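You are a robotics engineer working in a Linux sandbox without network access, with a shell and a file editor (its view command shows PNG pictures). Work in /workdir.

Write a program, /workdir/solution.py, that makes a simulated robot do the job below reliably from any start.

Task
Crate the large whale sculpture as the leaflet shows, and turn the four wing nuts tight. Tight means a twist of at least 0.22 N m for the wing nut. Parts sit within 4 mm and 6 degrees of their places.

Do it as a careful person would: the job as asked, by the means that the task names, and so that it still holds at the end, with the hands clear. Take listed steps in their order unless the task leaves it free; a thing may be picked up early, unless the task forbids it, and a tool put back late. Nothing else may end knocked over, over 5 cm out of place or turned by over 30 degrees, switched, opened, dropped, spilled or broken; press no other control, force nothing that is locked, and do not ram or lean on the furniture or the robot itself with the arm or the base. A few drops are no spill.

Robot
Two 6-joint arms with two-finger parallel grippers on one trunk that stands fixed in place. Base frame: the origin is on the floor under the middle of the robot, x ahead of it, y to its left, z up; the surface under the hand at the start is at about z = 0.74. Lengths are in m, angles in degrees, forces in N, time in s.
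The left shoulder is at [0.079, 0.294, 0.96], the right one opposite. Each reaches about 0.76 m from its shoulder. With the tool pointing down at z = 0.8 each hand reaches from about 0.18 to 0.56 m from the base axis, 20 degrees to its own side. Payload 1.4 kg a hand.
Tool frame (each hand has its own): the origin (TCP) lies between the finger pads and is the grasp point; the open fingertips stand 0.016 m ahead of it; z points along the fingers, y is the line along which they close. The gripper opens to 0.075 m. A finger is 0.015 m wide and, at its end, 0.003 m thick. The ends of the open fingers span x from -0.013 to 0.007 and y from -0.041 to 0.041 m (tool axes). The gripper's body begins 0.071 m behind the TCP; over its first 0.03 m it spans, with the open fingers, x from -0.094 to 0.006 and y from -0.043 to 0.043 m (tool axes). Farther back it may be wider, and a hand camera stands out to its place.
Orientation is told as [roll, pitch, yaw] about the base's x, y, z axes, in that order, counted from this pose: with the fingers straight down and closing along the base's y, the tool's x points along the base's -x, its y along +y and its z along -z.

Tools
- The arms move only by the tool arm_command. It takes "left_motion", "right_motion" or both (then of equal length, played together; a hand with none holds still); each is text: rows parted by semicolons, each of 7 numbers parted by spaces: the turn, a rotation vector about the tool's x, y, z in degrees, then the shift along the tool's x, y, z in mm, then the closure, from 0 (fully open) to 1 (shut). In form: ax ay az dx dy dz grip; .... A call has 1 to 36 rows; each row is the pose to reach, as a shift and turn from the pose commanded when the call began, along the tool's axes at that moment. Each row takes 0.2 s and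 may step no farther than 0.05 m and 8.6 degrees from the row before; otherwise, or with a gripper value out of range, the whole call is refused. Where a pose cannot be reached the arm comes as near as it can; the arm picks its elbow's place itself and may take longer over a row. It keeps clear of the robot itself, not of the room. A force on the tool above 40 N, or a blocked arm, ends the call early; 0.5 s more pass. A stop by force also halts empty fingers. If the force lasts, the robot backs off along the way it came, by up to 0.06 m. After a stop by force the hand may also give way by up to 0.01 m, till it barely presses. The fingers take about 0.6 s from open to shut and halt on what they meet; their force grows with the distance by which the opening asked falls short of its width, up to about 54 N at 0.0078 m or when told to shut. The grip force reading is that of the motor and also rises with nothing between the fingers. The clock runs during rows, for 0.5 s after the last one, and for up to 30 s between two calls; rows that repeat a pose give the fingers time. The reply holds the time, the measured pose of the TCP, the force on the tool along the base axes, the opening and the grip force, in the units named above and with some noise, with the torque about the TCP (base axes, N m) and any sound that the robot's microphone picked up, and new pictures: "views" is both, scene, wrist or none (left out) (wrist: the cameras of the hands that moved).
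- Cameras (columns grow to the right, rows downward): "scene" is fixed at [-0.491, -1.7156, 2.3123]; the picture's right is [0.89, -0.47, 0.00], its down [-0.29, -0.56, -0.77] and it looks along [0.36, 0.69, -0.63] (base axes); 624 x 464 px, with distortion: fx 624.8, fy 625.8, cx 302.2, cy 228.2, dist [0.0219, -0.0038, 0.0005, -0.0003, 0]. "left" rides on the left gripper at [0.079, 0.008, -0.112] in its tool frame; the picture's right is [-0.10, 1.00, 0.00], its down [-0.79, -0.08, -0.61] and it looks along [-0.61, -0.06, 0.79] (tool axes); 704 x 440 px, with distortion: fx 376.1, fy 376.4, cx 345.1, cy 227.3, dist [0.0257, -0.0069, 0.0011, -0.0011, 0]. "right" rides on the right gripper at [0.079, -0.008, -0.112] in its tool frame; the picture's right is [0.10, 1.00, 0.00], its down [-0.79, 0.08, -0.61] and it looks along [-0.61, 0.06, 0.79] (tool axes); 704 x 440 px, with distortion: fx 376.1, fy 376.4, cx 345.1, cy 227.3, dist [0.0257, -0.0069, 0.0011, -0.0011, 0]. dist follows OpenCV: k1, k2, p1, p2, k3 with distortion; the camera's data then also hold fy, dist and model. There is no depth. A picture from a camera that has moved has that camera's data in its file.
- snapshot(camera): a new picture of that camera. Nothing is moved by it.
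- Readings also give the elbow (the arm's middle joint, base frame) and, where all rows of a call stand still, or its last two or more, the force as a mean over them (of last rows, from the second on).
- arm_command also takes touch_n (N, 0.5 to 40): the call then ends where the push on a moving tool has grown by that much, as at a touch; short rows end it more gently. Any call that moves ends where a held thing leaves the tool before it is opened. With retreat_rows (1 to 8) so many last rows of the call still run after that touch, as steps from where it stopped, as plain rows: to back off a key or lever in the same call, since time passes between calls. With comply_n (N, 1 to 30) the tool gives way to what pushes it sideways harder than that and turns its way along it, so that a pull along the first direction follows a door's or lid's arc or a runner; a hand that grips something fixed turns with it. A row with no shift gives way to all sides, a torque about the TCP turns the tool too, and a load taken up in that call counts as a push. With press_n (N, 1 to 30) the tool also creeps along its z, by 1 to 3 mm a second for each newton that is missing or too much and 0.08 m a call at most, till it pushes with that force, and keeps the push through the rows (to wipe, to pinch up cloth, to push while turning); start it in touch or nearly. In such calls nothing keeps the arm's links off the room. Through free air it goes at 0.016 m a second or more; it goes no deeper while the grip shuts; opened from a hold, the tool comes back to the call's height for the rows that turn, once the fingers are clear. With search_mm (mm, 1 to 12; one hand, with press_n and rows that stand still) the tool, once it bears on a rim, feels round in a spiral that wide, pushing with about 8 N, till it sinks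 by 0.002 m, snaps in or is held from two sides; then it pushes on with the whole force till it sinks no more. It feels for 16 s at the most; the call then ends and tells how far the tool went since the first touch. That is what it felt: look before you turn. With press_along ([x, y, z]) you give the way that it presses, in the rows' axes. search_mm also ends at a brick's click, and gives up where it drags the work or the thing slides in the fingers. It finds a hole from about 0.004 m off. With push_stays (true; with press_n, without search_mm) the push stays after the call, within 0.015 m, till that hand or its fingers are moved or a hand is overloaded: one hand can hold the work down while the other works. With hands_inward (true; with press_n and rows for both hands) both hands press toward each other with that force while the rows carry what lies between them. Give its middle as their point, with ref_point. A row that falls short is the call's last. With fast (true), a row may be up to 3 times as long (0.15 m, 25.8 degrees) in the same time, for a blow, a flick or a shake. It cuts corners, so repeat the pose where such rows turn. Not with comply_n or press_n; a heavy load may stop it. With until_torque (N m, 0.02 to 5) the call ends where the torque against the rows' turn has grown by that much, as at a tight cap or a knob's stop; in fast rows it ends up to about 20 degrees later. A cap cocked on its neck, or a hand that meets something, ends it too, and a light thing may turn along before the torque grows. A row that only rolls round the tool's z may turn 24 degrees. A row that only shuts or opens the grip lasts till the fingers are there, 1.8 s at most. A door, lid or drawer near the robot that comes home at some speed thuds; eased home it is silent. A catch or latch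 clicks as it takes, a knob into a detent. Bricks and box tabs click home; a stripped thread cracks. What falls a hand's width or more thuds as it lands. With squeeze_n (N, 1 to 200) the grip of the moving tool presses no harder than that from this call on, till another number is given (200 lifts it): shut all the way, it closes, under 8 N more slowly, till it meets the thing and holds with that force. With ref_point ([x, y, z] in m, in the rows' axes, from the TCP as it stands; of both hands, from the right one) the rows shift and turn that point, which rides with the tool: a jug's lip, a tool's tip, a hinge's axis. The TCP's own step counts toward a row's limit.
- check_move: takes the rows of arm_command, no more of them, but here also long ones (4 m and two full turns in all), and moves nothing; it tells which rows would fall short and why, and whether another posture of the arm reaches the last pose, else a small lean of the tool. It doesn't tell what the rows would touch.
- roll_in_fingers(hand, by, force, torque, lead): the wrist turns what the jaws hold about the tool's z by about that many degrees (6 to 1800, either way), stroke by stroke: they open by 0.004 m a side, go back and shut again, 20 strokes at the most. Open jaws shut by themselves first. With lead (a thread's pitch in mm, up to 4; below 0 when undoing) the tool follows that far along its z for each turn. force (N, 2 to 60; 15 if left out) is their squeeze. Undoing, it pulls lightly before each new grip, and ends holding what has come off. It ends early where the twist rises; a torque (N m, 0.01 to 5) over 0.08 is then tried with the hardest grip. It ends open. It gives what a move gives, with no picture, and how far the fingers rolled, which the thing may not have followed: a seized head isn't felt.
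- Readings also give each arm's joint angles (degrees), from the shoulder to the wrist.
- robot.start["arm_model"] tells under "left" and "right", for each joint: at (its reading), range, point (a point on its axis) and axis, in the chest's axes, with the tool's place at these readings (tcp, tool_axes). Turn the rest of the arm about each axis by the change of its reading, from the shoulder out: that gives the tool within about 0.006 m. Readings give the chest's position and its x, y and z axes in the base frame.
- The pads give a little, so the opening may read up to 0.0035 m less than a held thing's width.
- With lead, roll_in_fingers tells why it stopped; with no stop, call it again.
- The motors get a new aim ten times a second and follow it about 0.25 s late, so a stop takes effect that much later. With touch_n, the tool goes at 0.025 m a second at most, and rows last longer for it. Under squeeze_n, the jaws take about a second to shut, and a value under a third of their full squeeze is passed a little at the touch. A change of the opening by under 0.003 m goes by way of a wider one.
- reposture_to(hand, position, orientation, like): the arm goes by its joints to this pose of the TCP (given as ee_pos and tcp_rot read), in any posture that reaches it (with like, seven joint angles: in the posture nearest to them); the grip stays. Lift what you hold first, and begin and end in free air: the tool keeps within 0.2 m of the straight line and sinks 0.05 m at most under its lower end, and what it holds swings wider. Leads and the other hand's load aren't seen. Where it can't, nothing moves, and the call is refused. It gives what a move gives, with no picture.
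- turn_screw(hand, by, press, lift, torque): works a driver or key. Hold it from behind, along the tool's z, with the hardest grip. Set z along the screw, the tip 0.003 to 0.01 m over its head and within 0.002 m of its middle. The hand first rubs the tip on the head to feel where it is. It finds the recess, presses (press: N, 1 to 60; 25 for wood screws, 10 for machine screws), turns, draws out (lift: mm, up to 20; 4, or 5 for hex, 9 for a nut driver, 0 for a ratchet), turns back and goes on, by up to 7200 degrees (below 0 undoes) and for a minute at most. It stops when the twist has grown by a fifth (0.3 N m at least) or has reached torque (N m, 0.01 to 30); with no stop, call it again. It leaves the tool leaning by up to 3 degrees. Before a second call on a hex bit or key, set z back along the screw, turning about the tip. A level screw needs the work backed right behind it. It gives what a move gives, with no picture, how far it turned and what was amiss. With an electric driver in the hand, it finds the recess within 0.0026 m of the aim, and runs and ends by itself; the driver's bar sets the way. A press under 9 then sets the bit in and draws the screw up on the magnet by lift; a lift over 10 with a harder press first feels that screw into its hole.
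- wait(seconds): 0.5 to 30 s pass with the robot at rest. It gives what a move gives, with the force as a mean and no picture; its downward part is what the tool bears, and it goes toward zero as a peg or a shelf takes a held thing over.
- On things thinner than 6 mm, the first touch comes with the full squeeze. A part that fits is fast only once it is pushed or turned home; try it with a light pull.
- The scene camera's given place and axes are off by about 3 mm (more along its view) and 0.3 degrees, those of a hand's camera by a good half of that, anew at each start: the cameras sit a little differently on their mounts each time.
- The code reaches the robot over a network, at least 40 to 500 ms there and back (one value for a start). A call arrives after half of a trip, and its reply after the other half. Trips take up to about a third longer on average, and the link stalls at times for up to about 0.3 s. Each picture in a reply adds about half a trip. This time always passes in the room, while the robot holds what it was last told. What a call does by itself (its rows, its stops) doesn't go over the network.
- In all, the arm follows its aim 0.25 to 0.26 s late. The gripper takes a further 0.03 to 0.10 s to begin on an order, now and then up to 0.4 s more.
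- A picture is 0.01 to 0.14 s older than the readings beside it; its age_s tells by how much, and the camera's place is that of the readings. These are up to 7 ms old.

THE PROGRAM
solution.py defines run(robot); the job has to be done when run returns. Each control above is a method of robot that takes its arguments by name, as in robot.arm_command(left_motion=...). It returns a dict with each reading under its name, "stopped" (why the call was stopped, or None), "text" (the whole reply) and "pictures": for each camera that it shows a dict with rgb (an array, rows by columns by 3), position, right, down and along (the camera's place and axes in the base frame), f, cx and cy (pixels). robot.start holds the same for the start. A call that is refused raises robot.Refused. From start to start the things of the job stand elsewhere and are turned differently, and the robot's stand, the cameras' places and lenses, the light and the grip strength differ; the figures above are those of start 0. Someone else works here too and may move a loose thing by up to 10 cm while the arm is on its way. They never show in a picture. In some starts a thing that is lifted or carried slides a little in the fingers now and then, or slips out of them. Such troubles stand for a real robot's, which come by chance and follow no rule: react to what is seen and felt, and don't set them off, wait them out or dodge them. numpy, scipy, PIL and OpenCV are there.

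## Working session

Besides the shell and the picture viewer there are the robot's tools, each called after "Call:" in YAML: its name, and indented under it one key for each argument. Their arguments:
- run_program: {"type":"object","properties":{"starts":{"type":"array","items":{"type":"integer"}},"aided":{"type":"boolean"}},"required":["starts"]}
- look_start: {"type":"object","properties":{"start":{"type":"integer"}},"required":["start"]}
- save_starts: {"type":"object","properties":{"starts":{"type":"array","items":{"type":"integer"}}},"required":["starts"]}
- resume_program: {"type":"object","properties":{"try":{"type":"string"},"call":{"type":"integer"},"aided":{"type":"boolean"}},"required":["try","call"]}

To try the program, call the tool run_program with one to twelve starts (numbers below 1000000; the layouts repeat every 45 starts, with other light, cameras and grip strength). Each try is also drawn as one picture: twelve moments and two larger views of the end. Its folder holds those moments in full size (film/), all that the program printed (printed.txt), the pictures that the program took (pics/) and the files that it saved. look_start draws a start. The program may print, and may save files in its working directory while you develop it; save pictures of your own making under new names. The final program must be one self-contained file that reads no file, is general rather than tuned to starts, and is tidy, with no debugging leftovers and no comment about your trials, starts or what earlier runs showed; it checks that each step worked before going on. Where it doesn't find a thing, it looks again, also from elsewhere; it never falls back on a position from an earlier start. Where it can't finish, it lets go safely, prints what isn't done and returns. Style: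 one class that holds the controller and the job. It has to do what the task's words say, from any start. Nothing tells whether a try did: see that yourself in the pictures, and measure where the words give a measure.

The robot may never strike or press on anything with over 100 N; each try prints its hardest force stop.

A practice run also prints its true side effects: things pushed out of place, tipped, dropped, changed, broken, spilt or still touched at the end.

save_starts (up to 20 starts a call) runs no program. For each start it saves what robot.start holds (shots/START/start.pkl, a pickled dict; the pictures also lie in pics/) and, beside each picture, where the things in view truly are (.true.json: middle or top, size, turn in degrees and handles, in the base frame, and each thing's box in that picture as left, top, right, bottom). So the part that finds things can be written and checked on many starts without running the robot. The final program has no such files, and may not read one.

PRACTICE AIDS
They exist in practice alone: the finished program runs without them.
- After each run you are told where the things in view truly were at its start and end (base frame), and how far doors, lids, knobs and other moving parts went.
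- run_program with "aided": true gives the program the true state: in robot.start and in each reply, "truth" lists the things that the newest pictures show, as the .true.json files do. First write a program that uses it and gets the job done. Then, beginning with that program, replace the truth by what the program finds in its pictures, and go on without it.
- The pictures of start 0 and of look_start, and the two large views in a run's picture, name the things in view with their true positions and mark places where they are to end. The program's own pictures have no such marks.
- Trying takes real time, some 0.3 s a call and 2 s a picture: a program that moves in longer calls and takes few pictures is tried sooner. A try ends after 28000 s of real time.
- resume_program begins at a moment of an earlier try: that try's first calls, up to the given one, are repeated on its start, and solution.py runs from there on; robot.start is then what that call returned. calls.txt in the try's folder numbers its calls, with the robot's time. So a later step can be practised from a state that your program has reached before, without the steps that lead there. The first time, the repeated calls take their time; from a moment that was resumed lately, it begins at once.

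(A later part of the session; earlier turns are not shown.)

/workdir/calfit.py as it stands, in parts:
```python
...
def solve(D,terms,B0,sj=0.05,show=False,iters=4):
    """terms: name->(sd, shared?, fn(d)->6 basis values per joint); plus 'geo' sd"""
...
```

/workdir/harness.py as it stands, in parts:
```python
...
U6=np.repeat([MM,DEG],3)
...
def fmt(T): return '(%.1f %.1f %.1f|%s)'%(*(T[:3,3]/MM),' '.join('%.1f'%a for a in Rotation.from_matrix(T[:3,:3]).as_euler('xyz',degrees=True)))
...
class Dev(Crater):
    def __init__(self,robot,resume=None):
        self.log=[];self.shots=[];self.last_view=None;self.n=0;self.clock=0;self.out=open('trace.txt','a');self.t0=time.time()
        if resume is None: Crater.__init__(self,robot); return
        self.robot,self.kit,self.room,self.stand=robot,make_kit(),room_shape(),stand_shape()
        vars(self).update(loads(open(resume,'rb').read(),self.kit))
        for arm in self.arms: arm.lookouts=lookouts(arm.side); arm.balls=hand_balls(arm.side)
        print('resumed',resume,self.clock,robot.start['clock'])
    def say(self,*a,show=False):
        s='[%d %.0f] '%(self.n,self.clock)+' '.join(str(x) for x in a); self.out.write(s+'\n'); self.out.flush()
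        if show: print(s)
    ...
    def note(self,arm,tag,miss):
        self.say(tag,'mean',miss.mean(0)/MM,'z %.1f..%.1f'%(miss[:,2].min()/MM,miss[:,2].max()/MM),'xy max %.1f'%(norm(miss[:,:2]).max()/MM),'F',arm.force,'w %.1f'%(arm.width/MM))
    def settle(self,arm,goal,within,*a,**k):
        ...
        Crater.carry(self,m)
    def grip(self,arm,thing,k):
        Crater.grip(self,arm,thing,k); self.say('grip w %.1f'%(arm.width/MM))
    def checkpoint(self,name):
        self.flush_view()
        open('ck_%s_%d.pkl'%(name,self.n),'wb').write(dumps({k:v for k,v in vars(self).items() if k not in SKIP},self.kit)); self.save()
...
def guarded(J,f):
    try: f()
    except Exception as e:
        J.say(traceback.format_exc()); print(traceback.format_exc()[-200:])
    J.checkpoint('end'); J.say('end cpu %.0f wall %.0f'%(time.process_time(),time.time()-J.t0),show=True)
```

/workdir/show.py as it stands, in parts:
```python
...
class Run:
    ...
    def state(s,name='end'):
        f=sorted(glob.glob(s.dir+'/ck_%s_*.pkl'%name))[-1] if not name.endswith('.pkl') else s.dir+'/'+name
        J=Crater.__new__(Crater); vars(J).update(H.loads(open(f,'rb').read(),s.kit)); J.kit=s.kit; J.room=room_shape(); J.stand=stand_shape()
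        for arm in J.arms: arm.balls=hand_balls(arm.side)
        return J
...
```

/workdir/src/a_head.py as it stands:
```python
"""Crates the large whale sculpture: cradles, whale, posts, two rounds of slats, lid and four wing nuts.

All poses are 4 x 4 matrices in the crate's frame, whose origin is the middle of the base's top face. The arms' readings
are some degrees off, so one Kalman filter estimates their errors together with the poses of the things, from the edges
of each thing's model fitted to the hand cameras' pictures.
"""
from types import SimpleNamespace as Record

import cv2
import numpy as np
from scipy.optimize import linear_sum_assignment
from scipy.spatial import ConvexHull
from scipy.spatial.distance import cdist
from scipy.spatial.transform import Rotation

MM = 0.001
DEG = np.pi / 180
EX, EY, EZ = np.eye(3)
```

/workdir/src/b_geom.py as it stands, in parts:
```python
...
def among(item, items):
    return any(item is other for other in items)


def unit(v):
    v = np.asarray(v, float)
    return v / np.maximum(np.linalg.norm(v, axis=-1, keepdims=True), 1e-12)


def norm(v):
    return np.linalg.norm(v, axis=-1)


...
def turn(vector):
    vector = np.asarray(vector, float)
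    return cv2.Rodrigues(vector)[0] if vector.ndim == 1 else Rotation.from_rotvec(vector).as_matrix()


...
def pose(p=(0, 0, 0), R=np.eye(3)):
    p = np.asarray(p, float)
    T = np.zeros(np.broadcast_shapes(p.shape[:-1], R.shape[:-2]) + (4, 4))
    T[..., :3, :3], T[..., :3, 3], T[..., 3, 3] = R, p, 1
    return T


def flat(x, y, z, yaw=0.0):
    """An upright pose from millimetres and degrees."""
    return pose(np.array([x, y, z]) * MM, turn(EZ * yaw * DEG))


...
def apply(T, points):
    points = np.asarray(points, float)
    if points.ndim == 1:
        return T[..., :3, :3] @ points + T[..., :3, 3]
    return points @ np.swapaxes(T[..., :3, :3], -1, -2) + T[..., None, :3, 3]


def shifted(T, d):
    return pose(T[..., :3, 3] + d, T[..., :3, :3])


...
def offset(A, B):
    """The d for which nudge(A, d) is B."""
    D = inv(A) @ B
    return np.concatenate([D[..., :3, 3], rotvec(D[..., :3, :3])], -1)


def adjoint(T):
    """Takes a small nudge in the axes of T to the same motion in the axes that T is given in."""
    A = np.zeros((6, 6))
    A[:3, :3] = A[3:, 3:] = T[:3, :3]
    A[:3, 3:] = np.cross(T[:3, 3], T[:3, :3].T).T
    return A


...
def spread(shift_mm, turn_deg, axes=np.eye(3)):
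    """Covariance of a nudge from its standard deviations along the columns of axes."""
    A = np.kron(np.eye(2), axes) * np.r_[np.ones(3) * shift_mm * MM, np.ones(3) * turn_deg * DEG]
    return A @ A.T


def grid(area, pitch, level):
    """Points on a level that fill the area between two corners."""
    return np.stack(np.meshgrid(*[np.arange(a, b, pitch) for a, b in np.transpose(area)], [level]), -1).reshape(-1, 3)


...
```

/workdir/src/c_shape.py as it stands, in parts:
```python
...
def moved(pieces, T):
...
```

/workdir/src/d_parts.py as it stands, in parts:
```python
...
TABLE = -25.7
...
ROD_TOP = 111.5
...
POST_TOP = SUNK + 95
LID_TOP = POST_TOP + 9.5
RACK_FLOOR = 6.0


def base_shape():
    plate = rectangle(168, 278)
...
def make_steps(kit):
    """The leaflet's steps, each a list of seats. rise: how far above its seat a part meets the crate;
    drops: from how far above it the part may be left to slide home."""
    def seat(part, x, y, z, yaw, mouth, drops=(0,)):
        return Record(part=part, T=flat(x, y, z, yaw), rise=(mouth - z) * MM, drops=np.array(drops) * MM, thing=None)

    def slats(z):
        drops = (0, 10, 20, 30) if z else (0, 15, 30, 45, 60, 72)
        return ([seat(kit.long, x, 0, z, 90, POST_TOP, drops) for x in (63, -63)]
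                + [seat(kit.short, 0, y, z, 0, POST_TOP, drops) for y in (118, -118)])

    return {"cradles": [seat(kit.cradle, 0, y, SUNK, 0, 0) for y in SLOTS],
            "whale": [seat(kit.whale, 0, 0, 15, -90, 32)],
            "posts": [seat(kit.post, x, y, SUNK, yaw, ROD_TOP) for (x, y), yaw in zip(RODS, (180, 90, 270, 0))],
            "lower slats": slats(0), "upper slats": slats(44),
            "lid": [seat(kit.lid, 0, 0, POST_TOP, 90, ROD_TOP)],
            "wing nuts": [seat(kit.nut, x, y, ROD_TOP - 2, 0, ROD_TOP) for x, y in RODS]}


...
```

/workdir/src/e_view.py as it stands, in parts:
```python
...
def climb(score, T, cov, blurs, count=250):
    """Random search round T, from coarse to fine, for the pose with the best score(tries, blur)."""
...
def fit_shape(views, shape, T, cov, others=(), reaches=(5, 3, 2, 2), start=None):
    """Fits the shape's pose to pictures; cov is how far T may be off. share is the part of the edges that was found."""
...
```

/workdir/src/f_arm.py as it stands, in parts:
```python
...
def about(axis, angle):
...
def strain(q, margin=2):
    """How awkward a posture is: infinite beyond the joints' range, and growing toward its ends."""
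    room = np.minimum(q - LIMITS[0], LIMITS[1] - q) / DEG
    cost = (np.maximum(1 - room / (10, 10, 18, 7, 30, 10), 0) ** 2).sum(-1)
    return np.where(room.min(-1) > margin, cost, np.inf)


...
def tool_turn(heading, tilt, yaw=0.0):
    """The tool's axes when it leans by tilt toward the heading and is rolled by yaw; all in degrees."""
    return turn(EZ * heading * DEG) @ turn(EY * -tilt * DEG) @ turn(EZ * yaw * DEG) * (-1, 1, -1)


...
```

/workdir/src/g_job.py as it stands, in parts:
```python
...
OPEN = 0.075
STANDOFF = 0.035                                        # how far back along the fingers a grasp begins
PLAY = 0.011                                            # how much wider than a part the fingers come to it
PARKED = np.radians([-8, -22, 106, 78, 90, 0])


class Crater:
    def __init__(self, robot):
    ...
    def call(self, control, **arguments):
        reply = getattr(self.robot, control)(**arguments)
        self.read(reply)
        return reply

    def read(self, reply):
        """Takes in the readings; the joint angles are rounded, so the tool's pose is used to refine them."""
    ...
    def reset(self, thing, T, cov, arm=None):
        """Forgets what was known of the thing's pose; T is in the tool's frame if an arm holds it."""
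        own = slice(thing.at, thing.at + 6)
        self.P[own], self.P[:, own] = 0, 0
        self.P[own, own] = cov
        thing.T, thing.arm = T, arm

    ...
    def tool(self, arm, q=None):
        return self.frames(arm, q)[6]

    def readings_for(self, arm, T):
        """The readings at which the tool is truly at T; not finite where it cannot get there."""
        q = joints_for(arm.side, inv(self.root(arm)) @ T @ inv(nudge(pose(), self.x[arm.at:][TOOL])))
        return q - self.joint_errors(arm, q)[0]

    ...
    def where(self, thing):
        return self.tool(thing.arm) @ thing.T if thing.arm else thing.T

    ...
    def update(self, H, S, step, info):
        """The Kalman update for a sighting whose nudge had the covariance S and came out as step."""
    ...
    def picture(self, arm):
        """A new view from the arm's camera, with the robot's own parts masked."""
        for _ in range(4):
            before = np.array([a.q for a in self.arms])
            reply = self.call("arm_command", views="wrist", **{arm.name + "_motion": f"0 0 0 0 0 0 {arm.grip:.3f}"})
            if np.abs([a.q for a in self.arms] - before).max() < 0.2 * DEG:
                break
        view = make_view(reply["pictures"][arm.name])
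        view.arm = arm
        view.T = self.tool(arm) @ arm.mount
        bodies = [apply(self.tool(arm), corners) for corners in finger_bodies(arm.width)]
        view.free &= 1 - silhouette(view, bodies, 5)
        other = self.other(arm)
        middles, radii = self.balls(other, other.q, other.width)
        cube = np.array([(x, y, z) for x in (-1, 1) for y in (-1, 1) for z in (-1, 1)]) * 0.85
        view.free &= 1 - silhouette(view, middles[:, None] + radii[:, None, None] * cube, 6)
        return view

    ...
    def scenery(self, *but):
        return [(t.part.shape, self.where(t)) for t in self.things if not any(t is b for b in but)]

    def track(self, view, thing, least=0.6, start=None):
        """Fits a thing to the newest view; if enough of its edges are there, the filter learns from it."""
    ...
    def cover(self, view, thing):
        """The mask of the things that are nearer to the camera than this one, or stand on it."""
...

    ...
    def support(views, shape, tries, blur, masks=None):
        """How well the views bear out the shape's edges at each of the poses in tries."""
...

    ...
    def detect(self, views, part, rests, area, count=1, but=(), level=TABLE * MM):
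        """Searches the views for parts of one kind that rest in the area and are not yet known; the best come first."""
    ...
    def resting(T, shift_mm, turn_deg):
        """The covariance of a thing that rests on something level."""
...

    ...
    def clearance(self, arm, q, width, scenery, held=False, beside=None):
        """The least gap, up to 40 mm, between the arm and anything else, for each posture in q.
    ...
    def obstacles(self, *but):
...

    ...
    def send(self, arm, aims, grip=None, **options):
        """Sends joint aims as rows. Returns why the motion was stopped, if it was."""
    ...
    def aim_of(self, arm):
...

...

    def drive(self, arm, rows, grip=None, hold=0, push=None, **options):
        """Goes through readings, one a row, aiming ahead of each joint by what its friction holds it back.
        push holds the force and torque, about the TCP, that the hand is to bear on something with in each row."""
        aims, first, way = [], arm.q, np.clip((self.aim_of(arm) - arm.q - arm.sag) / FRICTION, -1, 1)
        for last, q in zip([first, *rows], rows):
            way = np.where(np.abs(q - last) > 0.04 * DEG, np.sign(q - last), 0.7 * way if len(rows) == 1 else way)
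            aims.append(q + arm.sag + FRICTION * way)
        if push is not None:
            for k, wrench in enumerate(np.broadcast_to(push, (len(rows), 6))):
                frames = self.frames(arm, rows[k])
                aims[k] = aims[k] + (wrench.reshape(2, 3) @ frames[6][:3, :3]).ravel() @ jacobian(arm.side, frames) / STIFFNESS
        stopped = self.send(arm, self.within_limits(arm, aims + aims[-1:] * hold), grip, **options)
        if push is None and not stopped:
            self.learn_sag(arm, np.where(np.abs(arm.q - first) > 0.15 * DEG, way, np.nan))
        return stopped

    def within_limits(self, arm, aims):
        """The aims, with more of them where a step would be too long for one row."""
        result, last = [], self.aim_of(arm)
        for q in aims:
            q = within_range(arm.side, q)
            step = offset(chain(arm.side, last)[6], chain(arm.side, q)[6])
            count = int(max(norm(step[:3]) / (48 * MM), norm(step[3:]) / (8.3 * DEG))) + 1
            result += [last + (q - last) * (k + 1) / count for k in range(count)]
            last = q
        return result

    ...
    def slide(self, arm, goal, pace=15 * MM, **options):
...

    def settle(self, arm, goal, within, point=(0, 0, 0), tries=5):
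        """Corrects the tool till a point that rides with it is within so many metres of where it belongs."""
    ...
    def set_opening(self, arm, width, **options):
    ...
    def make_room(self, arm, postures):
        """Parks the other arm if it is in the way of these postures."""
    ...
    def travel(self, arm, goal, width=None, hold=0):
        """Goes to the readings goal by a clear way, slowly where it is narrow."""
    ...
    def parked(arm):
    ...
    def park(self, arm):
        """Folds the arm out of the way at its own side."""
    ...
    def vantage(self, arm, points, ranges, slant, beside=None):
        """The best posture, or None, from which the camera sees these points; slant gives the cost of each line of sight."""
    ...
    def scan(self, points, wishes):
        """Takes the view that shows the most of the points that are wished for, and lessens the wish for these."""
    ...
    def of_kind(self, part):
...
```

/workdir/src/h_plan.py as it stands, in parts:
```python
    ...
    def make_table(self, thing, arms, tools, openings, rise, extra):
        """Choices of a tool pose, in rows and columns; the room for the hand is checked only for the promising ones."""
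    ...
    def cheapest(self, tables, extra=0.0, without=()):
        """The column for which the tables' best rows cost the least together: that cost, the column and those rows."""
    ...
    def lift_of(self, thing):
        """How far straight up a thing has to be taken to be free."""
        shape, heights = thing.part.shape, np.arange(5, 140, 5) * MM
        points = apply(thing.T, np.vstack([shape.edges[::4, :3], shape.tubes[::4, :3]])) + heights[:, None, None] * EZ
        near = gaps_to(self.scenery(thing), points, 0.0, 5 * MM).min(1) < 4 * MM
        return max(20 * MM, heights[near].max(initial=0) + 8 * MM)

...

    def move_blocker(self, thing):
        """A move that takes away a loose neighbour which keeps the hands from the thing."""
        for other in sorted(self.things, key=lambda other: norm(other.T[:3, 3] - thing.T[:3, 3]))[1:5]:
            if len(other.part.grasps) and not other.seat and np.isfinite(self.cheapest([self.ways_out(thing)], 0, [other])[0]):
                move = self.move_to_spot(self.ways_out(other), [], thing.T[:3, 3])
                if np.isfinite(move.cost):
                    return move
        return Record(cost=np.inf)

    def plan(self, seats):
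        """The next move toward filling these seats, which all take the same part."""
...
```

View /workdir/tmp/a.png

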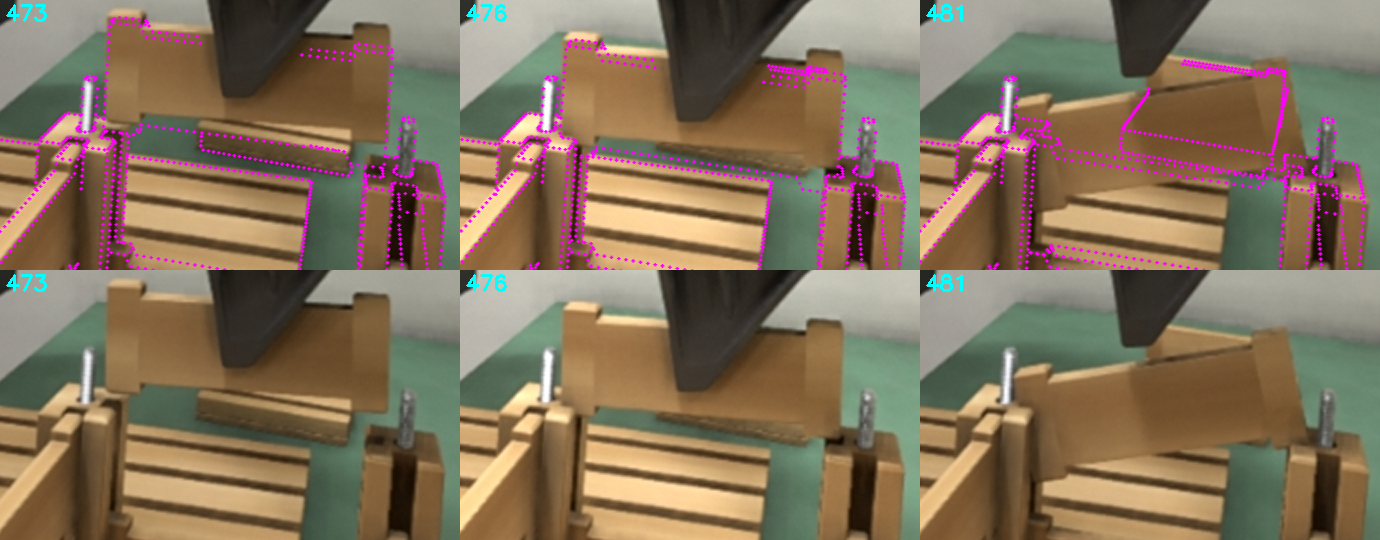

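```bash
cd /workdir; mkdir -p old/v1; cp src/*.py old/v1/; cat > src/i_carry.py <<'E'

    # ------------------------------------------------------------ picking up

    def loosen(self, thing, cov):
        """Widens the filter's doubt about a thing that may have moved."""
        self.P[thing.at:thing.at + 6, thing.at:thing.at + 6] += cov

    @staticmethod
    def slipping(thing, shift_mm, turn_deg):
        """The covariance of a held thing's sliding between the pads."""
        A = adjoint(inv(thing.T) @ pose(apply(thing.T, thing.pinch)))
        return A @ spread(np.array([1, 0.1, 1]) * shift_mm, np.array([0.1, 1, 0.1]) * turn_deg) @ A.T

    def look(self, arm, thing):
        """Takes a picture and corrects the filter by the base and by what is seated near the thing."""
        view = self.picture(arm)
        self.track(view, self.base)
        marks = [t for t in self.things if t.seat and among(t.part, (self.kit.post, self.kit.lid)) and t is not thing]
        for mark in sorted(marks, key=lambda t: norm(t.T[:3, 3] - self.where(thing)[:3, 3]))[:2]:
            self.track(view, mark)
        return view

    def search(self, views, thing, cov, guesses=()):
        """Searches the views widely for a thing, round where it is thought to be and round other guesses.
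        The filter then follows the pose that they bear out best; tells whether that is a sure find."""
        shape, others, fits = thing.part.shape, self.scenery(thing), []
        for view in views:
            view.T = self.tool(view.arm) @ view.arm.mount
        masks = [view.free & 1 - self.cover(view, thing) for view in views]
        cov = cov + spread(0.3, 0.1)
        for T in [self.where(thing), *guesses]:
            starts = [T] + [climb(lambda tries, blur: self.support(views, shape, tries, blur, masks), T, cov * size, blurs)[0]
                            for size, blurs in ((0.2, (4, 2, 1)), (1, (8, 4, 2, 1)), (1, (4, 2, 1)))]
            for start in starts:
                fit = fit_shape(views, shape, T, cov, others, (3, 2, 2), start)
                step = offset(T, fit.T)
                fit.merit = fit.share * fit.seen / (fit.seen + 10) - 0.005 * step @ np.linalg.solve(cov, step)
                fits.append(fit)
        best = max(fits, key=lambda fit: fit.merit)
        if best.share < 0.6 or best.seen < 10:
            return False
        self.reset(thing, inv(self.tool(thing.arm)) @ best.T if thing.arm else best.T, cov, thing.arm)
        return self.agree([self.track(view, thing, start=self.where(thing)) for view in views])

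    @staticmethod
    def agree(fits):
        """Whether some view has found the thing and none that shows it well has failed to."""
        return any(fit.found for fit in fits) and all(fit.share > 0.68 or fit.seen < 25 for fit in fits)

    def check_bench(self, view, but):
        """Marks the loose things that ought to be in the view and are not."""
        for thing in self.things:
            if len(thing.part.grasps) and thing is not but and not thing.seat and not thing.arm:
                if norm(thing.T[:3, 3] - view.T[:3, 3]) < 0.35:
                    fit = self.track(view, thing)
                    thing.lost = not fit.found if fit.found or fit.seen > 40 and fit.share < 0.4 else thing.lost

    def pick(self, move):
        """Comes to the thing in two looks, grips it and lifts it."""
        arm, thing, part = move.arm, move.thing, move.thing.part
        first = thing.T
        self.make_room(arm, self.readings_for(arm, np.array([shifted(first @ move.reach, EZ * up) for up in (0, move.lift)])))
        near = first @ move.reach @ pose(EZ * -STANDOFF)
        far = self.readings_for(arm, shifted(near @ pose(np.outer((-0.05, -0.025, 0), EZ)), EZ * 0.04))
        for q in far[np.isfinite(strain(far)) & (self.clearance(arm, far, OPEN, self.obstacles()) > 15 * MM)][:1]:
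            self.travel(arm, q, OPEN)
            view = self.look(arm, thing)
            self.loosen(thing, self.resting(thing.T, 1, 1))
            fit = self.track(view, thing)
            self.check_bench(view, thing)
            thing.lost = not fit.found and fit.seen > 10
            if any(t.lost and norm(t.T[:3, 3] - first[:3, 3]) < 0.2 for t in self.things):
                raise RuntimeError("something near the " + part.name + " has moved")
        self.travel(arm, self.readings_for(arm, thing.T @ move.reach @ pose(EZ * -STANDOFF)), move.opening)
        view = self.look(arm, thing)
        self.loosen(thing, self.resting(thing.T, 0.3, 0.3))
        thing.lost = not self.track(view, thing).found
        if thing.lost:
            raise RuntimeError("the " + part.name + " is not where it was")
        goal = thing.T @ move.reach
        self.settle(arm, goal @ pose(EZ * -STANDOFF), 2.5 * MM, tries=1)
        if self.slide(arm, goal, 10 * MM) or self.settle(arm, goal, 0.8 * MM, tries=2) > 5 * MM:
            self.slide(arm, goal @ pose(EZ * -STANDOFF))
            thing.lost = True
            raise RuntimeError("the hand met something on its way to the " + part.name)
        self.grip(arm, thing, move.grasp)
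        self.check_width(arm)
        self.slide(arm, shifted(self.tool(arm), EZ * move.lift), 12 * MM)
        self.check_hold(arm, 1.0, 2.0)

    def grip(self, arm, thing, k):
        """Shuts the fingers, which square the thing between them."""
        part, seen = thing.part, inv(self.tool(arm)) @ thing.T
        self.set_opening(arm, 0.0)
        planned, thing.pinch, thing.width = inv(part.grasps[k]), part.pinches[k], part.widths[k]
        shift = (apply(seen, thing.pinch) - apply(planned, thing.pinch)) * (1, 0, 1)
        thing.seat, arm.held = None, thing
        self.reset(thing, shifted(planned, shift), spread(0.4, 0.6), arm)
        self.loosen(thing, self.slipping(thing, 0.6, 1.0))

    def check_width(self, arm):
        if arm.width < arm.held.width * 0.75 - 2 * MM:
            thing = self.drop_claim(arm)
            thing.lost = True
            raise RuntimeError("the " + thing.part.name + " is not in the fingers")

    def check_hold(self, arm, shift_mm, turn_deg, cameras=None):
        """Makes sure that the arm still holds its thing, and sees how it now sits in the fingers."""
        thing, views = arm.held, [self.look(camera, arm.held) for camera in cameras or [arm]]
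        self.check_width(arm)
        self.loosen(thing, self.slipping(thing, shift_mm, turn_deg))
        return self.agree([self.track(view, thing) for view in views]) or self.search(views, thing, self.slipping(thing, 4, 8))

    def drop_claim(self, arm):
        """The thing that the arm held is taken to stay where it is now."""
        thing, T = arm.held, self.where(arm.held)
        arm.held = None
        self.reset(thing, T, spread(1.0, 1.0))
        return thing

    # ------------------------------------------------------------ putting down

    @staticmethod
    def tool_for(arm, T):
        """The tool's pose that puts the held thing at T."""
        return T @ inv(arm.held.T)

    def post_helper(self, arm, T, tools):
        """Brings the other hand's camera to where it sees the held thing at T from the side, clear of these tool poses.
        Gives the arms whose cameras then show the thing."""
        helper, shape, beside = self.other(arm), arm.held.part.shape, self.readings_for(arm, tools)
        points = apply(T, shape.middle + (shape.half + 2 * MM) * CUBE)
        points[:, 2] = np.clip(points[:, 2], points[:, 2].min() + 6 * MM, points[:, 2].min() + 30 * MM)
        own = unit(points.mean(0) - apply(tools[-1], arm.mount[:3, 3]))
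        goal = None if arm.held.part is self.kit.nut else self.vantage(
            helper, points, (0.2, 0.25, 0.31, 0.38, 0.46),
            lambda sights: 1.5 * (sights @ own) ** 2 + 3 * (sights[:, 2] + 0.55) ** 2, np.vstack([arm.q, beside]))
        if goal is None:
            self.make_room(arm, beside)
            return [arm]
        if norm(goal - helper.q) > 0:
            self.travel(helper, goal, 0.0)
        return [helper, arm]

    def is_slat(self, part):
        return among(part, (self.kit.long, self.kit.short))

    def true_seat(self, seat):
        """A slat's place is between the grooves of its two posts, as they stand."""
        if not self.is_slat(seat.part):
            return seat.T
        ends = []
        for sign in (-1, 1):
            end = apply(seat.T, EX * sign * seat.part.shape.half[0])
            post = min(self.of_kind(self.kit.post), key=lambda t: norm(t.T[:2, 3] - end[:2]))
            grooves = apply(post.T, np.array([(x, y, z) for x, y in ((11, 0), (0, 11)) for z in (0, 95)]) * MM)
            ends.append(min(grooves, key=lambda p: norm(p - (*end[:2], POST_TOP * MM))))
        along = ends[1] - ends[0]
        return pose((*np.mean(ends, 0)[:2], seat.T[2, 3]), turn(EZ * np.arctan2(along[1], along[0])))

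    def bear_down(self, arm, poses, forces):
        """Takes the held thing through poses, one a row, bearing down on its middle with these forces."""
        tools, down = self.tool_for(arm, poses), np.outer(forces, -EZ)
        lever = apply(poses, arm.held.part.shape.middle) - tools[:, :3, 3]
        if self.drive(arm, self.readings_for(arm, tools), push=np.c_[down, np.cross(lever, down)]):
            raise RuntimeError("the " + arm.name + " arm was stopped with the " + arm.held.part.name)

    def enter(self, arm, seat, way, cameras):
        """Feeds the held thing into the mouth of its seat; way is its pose there relative to the seat.
        The joints stick and slip by more than the parts' play, so the thing is set down lightly till it goes in.
        A slat goes into one groove first, and is then let down into the other."""
        thing, slat, lead = arm.held, self.is_slat(seat.part), np.zeros(3)
        half = seat.part.shape.half[0] if seat.part is not self.kit.nut else 3 * MM
        ends = np.outer((-half, half), EX)

        def mouth():
            return shifted(self.true_seat(seat), EZ * seat.rise)

        def misses():
            return apply(inv(mouth()) @ self.where(thing) @ inv(way), ends) - ends

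        def tipped(heights, along=0.0):
            """The thing's poses with its two ends at these heights over the mouth, in millimetres."""
            tips = turn(np.outer(heights @ (1, -1), EY) * MM / (2 * half))
            return mouth() @ pose((np.outer(heights.mean(1), EZ) + along * EX) * MM, tips) @ way

        postures = self.readings_for(arm, self.tool_for(arm, tipped(np.array([(4, 12), (12, 4)]))))
        first = int(strain(postures, -30).argmin())
        self.slide(arm, self.tool_for(arm, tipped(np.array([(5, 5)]))[0]), 6 * MM)
        self.check_hold(arm, 0.15, 0.15, cameras)
        for attempt in range(30):
            miss = misses()
            self.note(arm, "peck", miss)
            inside = (miss[:, 2] < -1.8 * MM) & (np.abs(miss[:, 1]) < 3.5 * MM) & (np.abs(miss[:, 0]) < 5 * MM)
            if inside.all():
                return
            if not slat:
                aim, along, high, low = [0, 1], 0, (4, 4), (-3, -3)
            elif inside.any():
                first = int(inside.argmax())
                aim, along, high, low = [1 - first], 1.5, (-6, 3), (-8, -5)
            else:
                aim, along, high, low = [first], -2, (4, 12), (-5, 3)
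            shares = np.array([0, 0, 0.2, 0.4, 0.6, 0.75, 0.9, 1, 1])
            heights = (high + np.outer(shares, np.subtract(low, high)))[:, ::1 - 2 * first]
            aside = turn(EZ * 2.4 * attempt) @ EX * 0.3 * MM * np.sqrt(max(attempt - 2, 0) % 14)
            poses = shifted(tipped(heights, along * (2 * first - 1)), mouth()[:3, :3] @ (aside + lead))
            poses[0] = shifted(self.where(thing), EZ * max(3 * MM - miss[aim, 2].min(), 0) * (1 if len(aim) > slat * inside.any() else 0.5))
            self.bear_down(arm, poses, np.clip(2.5 * shares - 1.5, 0, 1) * (0.5 if slat else 3))
            if slat or misses()[:, 2].mean() < -1.5 * MM or attempt % 3 == 2:
                self.check_hold(arm, 0.5, 1.0, cameras)
            lead = np.clip(lead - 0.35 * (misses()[aim].mean(0) - aside) * (not slat, 1, 0), -3 * MM, 3 * MM)
        raise RuntimeError("the " + thing.part.name + " does not go into its place")

    def note(self, *arguments):
        pass

    def let_go(self, arm):
        """Opens the fingers a little and draws them back."""
        self.set_opening(arm, arm.held.width + 0.7 * PLAY)
        self.drop_claim(arm)
        self.slide(arm, self.tool(arm) @ pose(EZ * -STANDOFF), 10 * MM)

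    def put_in(self, arm, seat, target):
        """Carries the held thing to its seat and lets it go there."""
        thing, middle = arm.held, seat.part.shape.middle
        drop = (apply(target, middle) - apply(seat.T, middle))[2]
        way = inv(seat.T) @ shifted(target, -drop * EZ)
        mouth = shifted(seat.T @ way, EZ * seat.rise)
        hover, low = self.tool_for(arm, shifted(mouth, EZ * 12 * MM)), self.tool_for(arm, target)
        cameras = self.post_helper(arm, mouth, np.array([low, low @ pose(EZ * -STANDOFF), hover]))
        self.travel(arm, self.readings_for(arm, hover))
        cameras = [camera for camera in cameras if camera is arm or not self.parked(camera)]
        self.check_hold(arm, 1.5, 3.0, cameras)
        if seat.part is self.kit.whale:
            self.slide(arm, self.tool_for(arm, shifted(target, EZ * 6 * MM)), 6 * MM)
            self.check_hold(arm, 0.3, 0.5, cameras)
        else:
            self.enter(arm, seat, way, cameras)
        top = (apply(self.where(thing), middle) - apply(seat.T, middle))[2]
        heights = np.r_[np.linspace(top, drop, 2 + int(abs(top - drop) / (5 * MM)))[1:], drop, drop, drop]
        forces = np.r_[np.zeros(len(heights) - 3), 1.5, 3, 3] * (drop < 1 * MM)
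        self.bear_down(arm, shifted(self.true_seat(seat) @ way, np.outer(heights, EZ)), forces)
        self.note(arm, "bottom", offset(seat.T @ way, self.where(thing)).reshape(2, 3) * [[1], [MM / DEG]])
        if seat.part is self.kit.nut:
            way = self.start_thread(arm, seat, way)
        self.let_go(arm)
        self.confirm(thing, seat, way, cameras)

    def confirm(self, thing, seat, way, cameras):
        """Sees where a thing that was let go has come to rest, and counts its seat as filled if that is the place."""
        for other in self.of_kind(self.kit.post) if self.is_slat(thing.part) else ():
            self.loosen(other, spread(0.3, 0.5))
        views, place = [self.look(camera, thing) for camera in cameras], seat.T @ way
        thing.lost = not self.search(views, thing, spread(2.0, 3.0), [place])
        self.note(cameras[-1], "left", offset(place, thing.T).reshape(2, 3) * [[1], [MM / DEG]])
        if not thing.lost and self.sits(thing, seat):
            self.reset(thing, thing.T, spread(0.3, 0.3))
            thing.seat, seat.thing = seat, thing

    def sits(self, thing, seat):
        """Whether the thing is at the seat's place, in any of its poses that look alike."""
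        part, T = thing.part, thing.T
        if part is self.kit.nut:
            return norm(T[:2, 3] - seat.T[:2, 3]) < 2.5 * MM and T[2, 3] < seat.T[2, 3] + 2.5 * MM and T[2, 2] > 0.97
        turned = min(norm(offset(seat.T @ twin, T)[3:]) for twin in part.twins)
        return norm(apply(T, part.shape.middle) - apply(seat.T, part.shape.middle)) < 3.2 * MM and turned < seat.slant

    def put_down(self, arm, target):
        """Stands the held thing on the bench."""
        thing = arm.held
        self.travel(arm, self.readings_for(arm, self.tool_for(arm, shifted(target, EZ * 20 * MM))))
        self.check_hold(arm, 1.5, 3.0)
        self.slide(arm, self.tool_for(arm, shifted(target, EZ * 3 * MM)), 8 * MM)
        self.slide(arm, self.tool_for(arm, shifted(target, EZ * -2 * MM)), 3 * MM, push=0.0, hold=1)
        self.note(arm, "down", offset(target, self.where(thing)).reshape(2, 3) * [[1], [MM / DEG]])
        self.let_go(arm)
        self.reset(thing, pose((*thing.T[:2, 3], target[2, 3]), target[:3, :3]), self.resting(target, 2, 2))
        thing.lost = not self.track(self.look(arm, thing), thing).found

    def carry(self, move):
        self.pick(move)
        if move.seat:
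            self.put_in(move.arm, move.seat, move.target)
        else:
            self.put_down(move.arm, move.target)
E
cat > src/j_nuts.py <<'E'

    # ------------------------------------------------------------ the wing nuts

    def start_thread(self, arm, seat, way):
        """Gives the held nut a first turn on its rod, as far as the hand can go; gives its new pose relative to the seat."""
        ways = about(2, np.arange(0, 91, 6) * -DEG) @ way
        postures = self.readings_for(arm, self.tool_for(arm, seat.T @ ways))
        usable = np.isfinite(strain(postures)) & (self.clearance(arm, postures, 0.05, self.obstacles()) > 1.5 * MM)
        count = max(np.cumprod(usable).sum(), 1)
        self.bear_down(arm, seat.T @ ways[:count], np.full(count, 3.0))
        return ways[count - 1]

    def plan_stroke(self, nut):
        """The arm that can turn the nut farthest in one grip, and its tool's poses over the nut's foot, clockwise."""
        yaws, best = about(2, np.arange(240, -241, -5) * DEG), (-np.inf, None, None)
        for arm in self.arms:
            for tilt in range(-10, 61, 5):
                R = tool_turn(0, tilt)
                lowest = apply(pose(R=R), np.array([(6.5, 0, 16), (-5, 0, 16)]) * MM)[:, 2].min()
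                tools = yaws @ pose(-(R @ (-1.5, 0, 10)) * (MM, MM, 0) + EZ * (3 * MM - lowest), R)
                postures = np.array([self.readings_for(arm, shifted(tools, (*nut.seat.T[:2, 3], z * MM))) for z in NUT_TRAVEL])
                costs = strain(postures, 3).max(0)
                usable = np.isfinite(costs)
                if usable.any():
                    usable[usable] = self.clearance(arm, postures[1, usable], AROUND_NUT, self.obstacles(nut), beside=PARKED) > 2 * MM
                for first in np.flatnonzero(usable):
                    last = first + np.cumprod(usable[first:first + 37]).sum()
                    worth = 5 * (last - first) - 0.1 * abs(tilt) - 8 * costs[first:last].max()
                    best = max(best, (worth, arm, tools[first:last]), key=lambda option: option[0])
        if best[1] is None or len(best[2]) < 12:
            raise RuntimeError("no hand can turn one of the nuts")
        return best[1:]

    def see_nut(self, arm, nut):
        """Finds the turn and the height of a nut on its rod; tells whether it is there."""
        view = self.look(arm, nut)
        view.T = self.tool(arm) @ arm.mount
        heights = np.arange(NUT_TRAVEL[1] - 1, NUT_TRAVEL[0] + 3)
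        tries = np.array([flat(*nut.seat.T[:2, 3] / MM, z, yaw) for z in heights for yaw in range(0, 180, 5)])
        scores = self.support([view], nut.part.shape, tries, 2)
        self.reset(nut, tries[scores.argmax()], spread(np.array([0.4, 0.4, 1.5]), np.array([1.0, 1.0, 6])))
        return self.track(view, nut).found

    def twist(self, arm, nut):
        """The torque with which the hand turns the nut clockwise, as the motors tell it."""
        return arm.torque[2] + np.cross(self.tool(arm)[:3, 3] - nut.seat.T[:3, 3], arm.force)[2]

    def screw_down(self, seat):
        """Turns a nut down its rod, stroke by stroke, and tight."""
        nut = seat.thing
        arm, tools = self.plan_stroke(nut)
        height, idle = float(np.clip(nut.T[2, 3] / MM, *NUT_TRAVEL[::-1])), []

        def stroke():
            return shifted(tools, (*seat.T[:2, 3], height * MM))

        def place():
            return int(norm(offset(self.tool(arm), stroke())[:, 3:]).argmin())

        def sweep(last, **options):
            count = 2 + abs(last - place()) * 5 // 13
            poses = stroke()[np.linspace(place(), last, count).round().astype(int)]
            return self.drive(arm, self.readings_for(arm, poses), fast=True, **options)

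        self.make_room(arm, self.readings_for(arm, stroke()))
        nears = self.readings_for(arm, stroke() @ pose(EZ * -STANDOFF))
        start = (strain(nears, -30) + np.linspace(0, 1, len(nears))).argmin()
        self.travel(arm, nears[start], AROUND_NUT)
        self.see_nut(arm, nut)
        self.slide(arm, stroke()[start], 10 * MM)
        try:
            for count in range(3000 // len(tools) // 5 + 20):
                if sweep(0, grip=1 - AROUND_NUT / OPEN, wait=True):
                    raise RuntimeError("the hand was stopped beside a nut")
                if count % 4 == 3 and self.see_nut(arm, nut):
                    height = max((height + nut.T[2, 3] / MM) / 2, NUT_TRAVEL[1])
                stopped = sweep(len(tools) - 1, grip=1.0, wait=True, push=np.r_[-2 * EZ * (height > 104), 0, 0, 0], until_torque=0.3)
                self.note(arm, "stroke %.1f %.2f %s" % (height, self.twist(arm, nut), stopped), offset(stroke()[place()], self.tool(arm)).reshape(2, 3) * [[1], [MM / DEG]])
                if arm.width < 8 * MM:
                    seat.thing, nut.seat, nut.lost = None, None, True
                    raise RuntimeError("a nut has come off its rod")
                if not stopped:
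                    idle.append(self.twist(arm, nut))
                    height = max(height - PITCH * len(tools) * 5 / 360, NUT_TRAVEL[1])
                elif self.tighten(arm, nut, stroke()[place() + 1:], TIGHT + max(np.median(idle or [0.1]), 0.05)):
                    break
            else:
                raise RuntimeError("a nut turns without getting tight")
        finally:
            self.set_opening(arm, AROUND_NUT)
            self.slide(arm, self.tool(arm) @ pose(EZ * -STANDOFF), 10 * MM)
        seen = self.see_nut(arm, nut)
        self.note(arm, "tight", nut.T[None, :3, 3])
        if seen and nut.T[2, 3] > (NUT_TRAVEL[1] + 2.5) * MM:
            raise RuntimeError("a nut binds before it is down")
        seat.done = True

    def tighten(self, arm, nut, tools, wanted):
        """Turns the gripped nut on through these tool poses till the twist stays above what is wanted."""
        for T in tools:
            self.drive(arm, [self.readings_for(arm, T)], hold=1, push=0.0)
            self.note(arm, "twist %.2f of %.2f" % (self.twist(arm, nut), wanted), offset(T, self.tool(arm)).reshape(2, 3) * [[1], [MM / DEG]])
            if self.twist(arm, nut) > wanted:
                self.call("wait", seconds=0.5)
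                if self.twist(arm, nut) > wanted - 0.05:
                    return True
        return False
E
cat > src/k_run.py <<'E'

    # ------------------------------------------------------------ the job

    def refind(self):
        """Searches for the things that are not where they were thought to be: near that place first, then everywhere."""
        points = grid(self.bench, 15 * MM, TABLE * MM + 2 * MM)
        for thing in [t for t in self.things if t.lost]:
            was, views = thing.T[:3, 3].copy(), []
            self.reset(thing, pose(EZ * -1), spread(1, 1))
            wishes = np.exp(-(norm(points[:, :2] - was[:2]) / 0.11) ** 2)
            for reach in (0.14, 0.2, 0.3, 1.0, 1.0):
                views += [self.scan(points, wishes) for _ in range(2 if reach < 1 else 4)]
                area = np.clip(was[:2] + [[-reach], [reach]], *self.bench)
                found = [fit for rests in (thing.part.rests[:1], thing.part.rests[1:]) if rests
                         for fit in self.detect(views, thing.part, rests, area)]
                if found:
                    T = max(found, key=lambda fit: fit.merit).T
                    self.reset(thing, T, self.resting(T, 3, 2))
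                    thing.lost = False
                    break
                wishes = wishes + 0.3 * (norm(points[:, :2] - was[:2]) < 1.5 * reach)
            else:
                raise RuntimeError("the " + thing.part.name + " cannot be found again")

    def free_hands(self):
        """Stands whatever a hand still holds on the bench."""
        for arm in self.arms:
            if arm.held:
                self.check_hold(arm, 1.5, 3.0)
                self.slide(arm, shifted(self.tool(arm), EZ * self.lift_of(arm.held)), 8 * MM)
                self.put_down(arm, self.spot_for(arm))

    def advance(self, seats):
        """One move toward finishing these seats."""
        self.free_hands()
        self.refind()
        loose_nuts = [seat for seat in seats if seat.thing and seat.part is self.kit.nut]
        if loose_nuts:
            return self.screw_down(loose_nuts[0])
        move = self.plan([seat for seat in seats if seat.part is seats[0].part])
        if not np.isfinite(move.cost):
            raise RuntimeError("no hand can bring a " + seats[0].part.name + " to its place")
        self.carry(move)
        if move.seat and move.seat.thing:
            move.seat.done = move.seat.part is not self.kit.nut

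    def do_step(self, name):
        seats, troubles = self.steps[name], 0
        for _ in range(4 * len(seats) + 8):
            left = [seat for seat in seats if not seat.done]
            if not left:
                return
            try:
                self.advance(left)
            except (RuntimeError, self.robot.Refused) as trouble:
                print(f"{name}: {trouble}")
                troubles += 1
                if troubles > 7:
                    break
        raise RuntimeError(f"the {name} could not be put right")

    def do_job(self):
        try:
            self.survey()
            for name in self.steps:
                self.do_step(name)
        except (RuntimeError, self.robot.Refused) as trouble:
            print("Giving up:", trouble)
        self.stand_clear()
        left = [name for name, seats in self.steps.items() if not all(seat.done for seat in seats)]
        print("Not done: " + ", ".join(left) if left else "The whale is crated and the four wing nuts are tight.")

    def stand_clear(self):
        """Puts down what the hands hold and folds the arms away."""
        for action in (self.free_hands, lambda: self.park(self.left), lambda: self.park(self.right)):
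            try:
                action()
            except (RuntimeError, self.robot.Refused) as trouble:
                print("Standing clear:", trouble)


def run(robot):
    Crater(robot).do_job()
E
python - <<'E'
p='src/g_job.py'; s=open(p).read()
s=s.replace('''PARKED = np.radians([-8, -22, 106, 78, 90, 0])
''','''PARKED = np.radians([-8, -22, 106, 78, 90, 0])
AROUND_NUT = 0.052                                      # the opening at which the fingers pass round a nut's wings
TIGHT = 0.4                                             # N m beyond a nut's running twist; the job asks for 0.22
''')
s=s.replace('''        cube = np.array([(x, y, z) for x in (-1, 1) for y in (-1, 1) for z in (-1, 1)]) * 0.85
''','').replace('radii[:, None, None] * cube','radii[:, None, None] * CUBE * 0.85')
s=s.replace('''    def drive(self, arm, rows, grip=None, hold=0, push=None, **options):
        """Goes through readings, one a row, aiming ahead of each joint by what its friction holds it back.
        push holds the force and torque, about the TCP, that the hand is to bear on something with in each row."""''','''    def drive(self, arm, rows, grip=None, hold=0, push=None, wait=False, **options):
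        """Goes through readings, one a row, aiming ahead of each joint by what its friction holds it back.
        push holds the force and torque, about the TCP, that the hand is to bear on something with in each row.
        With wait, the fingers are set before the arm moves."""''')
s=s.replace('''        stopped = self.send(arm, self.within_limits(arm, aims + aims[-1:] * hold), grip, **options)
''','''        aims = self.within_limits(arm, aims + aims[-1:] * hold, 3 if options.get("fast") else 1)
        stopped = self.send(arm, [self.aim_of(arm)] * wait + aims, grip, **options)
''')
s=s.replace('''    def within_limits(self, arm, aims):''','''    def within_limits(self, arm, aims, stride):''')
s=s.replace('''count = int(max(norm(step[:3]) / (48 * MM), norm(step[3:]) / (8.3 * DEG))) + 1''','''count = int(max(norm(step[:3]) / (48 * MM), norm(step[3:]) / (8.3 * DEG)) / stride) + 1''')
open(p,'w').write(s)
p='src/a_head.py'; s=open(p).read()
s=s.replace('EX, EY, EZ = np.eye(3)\n','EX, EY, EZ = np.eye(3)\nCUBE = np.array([(x, y, z) for x in (-1, 1) for y in (-1, 1) for z in (-1, 1)])\n')
open(p,'w').write(s)
p='src/d_parts.py'; s=open(p).read()
s=s.replace('RACK_FLOOR = 6.0\n','RACK_FLOOR = 6.0\nNUT_TRAVEL = (106.9, 100.7)  # the height of a nut\'s foot where the thread starts, and on the lid\nPITCH = 1.0\n')
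s=s.replace('''    def seat(part, x, y, z, yaw, mouth, drops=(0,)):
        return Record(part=part, T=flat(x, y, z, yaw), rise=(mouth - z) * MM, drops=np.array(drops) * MM, thing=None)''','''    def seat(part, x, y, z, yaw, mouth, drops=(0,)):
        return Record(part=part, T=flat(x, y, z, yaw), rise=(mouth - z) * MM, drops=np.array(drops) * MM, thing=None, done=False,
                      slant=(8 if part is kit.whale else 5) * DEG)''')
s=s.replace('seat(kit.nut, x, y, ROD_TOP - 2, 0, ROD_TOP)','seat(kit.nut, x, y, NUT_TRAVEL[0], 0, ROD_TOP)')
open(p,'w').write(s)
p='src/h_plan.py'; s=open(p).read()
s=s.replace('''        shape, heights = thing.part.shape, np.arange(5, 140, 5) * MM
        points = apply(thing.T, ''','''        shape, heights = thing.part.shape, np.arange(5, 140, 5) * MM
        points = apply(self.where(thing), ''')
s=s.replace('''    def move_blocker(self, thing):''','''    def spot_for(self, arm):
        """A pose on the bench at which the arm can stand the thing that it holds."""
        thing = arm.held
        spots, extra = self.spots(thing)
        spots = np.concatenate([spots @ twin for twin in thing.part.twins])
        table = self.make_table(thing, int(arm is self.right), self.tool_for(arm, spots)[None], thing.width + PLAY, 20 * MM, 0.0)
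        cost, spot, _ = self.cheapest([table], np.tile(extra, len(thing.part.twins)) + norm(spots[:, :3, 3] - self.where(thing)[:3, 3]))
        if not np.isfinite(cost):
            raise RuntimeError("there is no room to put the " + thing.part.name + " down")
        return spots[spot]

    def move_blocker(self, thing):''')
open(p,'w').write(s)
p='harness.py'; s=open(p).read()
s=s.replace('''self.say(tag,'mean',miss.mean(0)/MM,'z %.1f..%.1f'%(miss[:,2].min()/MM,miss[:,2].max()/MM),'xy max %.1f'%(norm(miss[:,:2]).max()/MM),'F',arm.force,'w %.1f'%(arm.width/MM))''','''self.say(tag,*(miss/MM).round(1),'F',arm.force.round(0),'w %.1f'%(arm.width/MM))''')
s=s.replace('''        print('resumed',''','''        new=make_steps(self.kit)
        for name,seats in self.steps.items():
            for a,b in zip(seats,new[name]): vars(a).update(vars(b),thing=a.thing,done=getattr(a,'done',bool(a.thing)))
        print('resumed',''')
s=s.replace('''    def grip(self,arm,thing,k):''','''    def advance(self,seats):
        try: Crater.advance(self,seats)
        except Exception as e: self.say('TROUBLE',repr(e),traceback.extract_tb(e.__traceback__)[-2].name); raise
        finally: self.checkpoint(seats[0].part.name[:4])
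    def survey(self):
        Crater.survey(self); self.checkpoint('survey')
    def search(self,views,thing,*a,**k):
        T0=self.where(thing); r=Crater.search(self,views,thing,*a,**k); self.say('  search',thing.part.name,r,offset(T0,self.where(thing))/U6); return r
    def plan_stroke(self,nut):
        arm,tools=Crater.plan_stroke(self,nut); self.say('STROKE',arm.name,fmt(nut.T),5*len(tools)-5,'tilt %.0f'%np.degrees(np.arccos(-tools[0][2,2]))); return arm,tools
    def grip(self,arm,thing,k):''')
s=s.replace("print(traceback.format_exc()[-200:])","print(traceback.format_exc()[-300:])")
open(p,'w').write(s)
E
cat > solution.py <<'E'
import sys
sys.path.insert(0,'/workdir')
from harness import *
def run(robot):
    J=Dev(robot,resume='/workdir/runs/016_start8/ck_low_286.pkl')
    def job():
        for name in list(J.steps)[3:]: J.do_step(name)
        J.stand_clear()
    guarded(J,job)
E
python -c "
from show import *
R=Run('021_start8'); J=R.state()
for s in J.steps['wing nuts']:
    n=J.of_kind(J.kit.nut)[0]; n.seat=s; n.T=s.T; t=time.time(); a,T=J.plan_stroke(n); print(a.name,len(T),fmt(T[0]),fmt(T[-1]),time.time()-t)
"
```

```text
left 37 (-0.4 -2.3 19.5|-180.0 5.0 -100.0) (0.4 2.3 19.5|180.0 5.0 80.0) 0.0815436840057373
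right 37 (1.1 -1.1 19.0|180.0 0.0 -45.0) (-1.1 1.1 19.0|180.0 0.0 135.0) 0.07450485229492188
left 37 (-0.4 -1.4 19.0|180.0 0.0 -105.0) (0.4 1.4 19.0|180.0 0.0 75.0) 0.0995948314666748
right 37 (1.2 -0.9 19.0|180.0 0.0 -35.0) (-1.2 0.9 19.0|180.0 0.0 145.0) 0.08664107322692871
```

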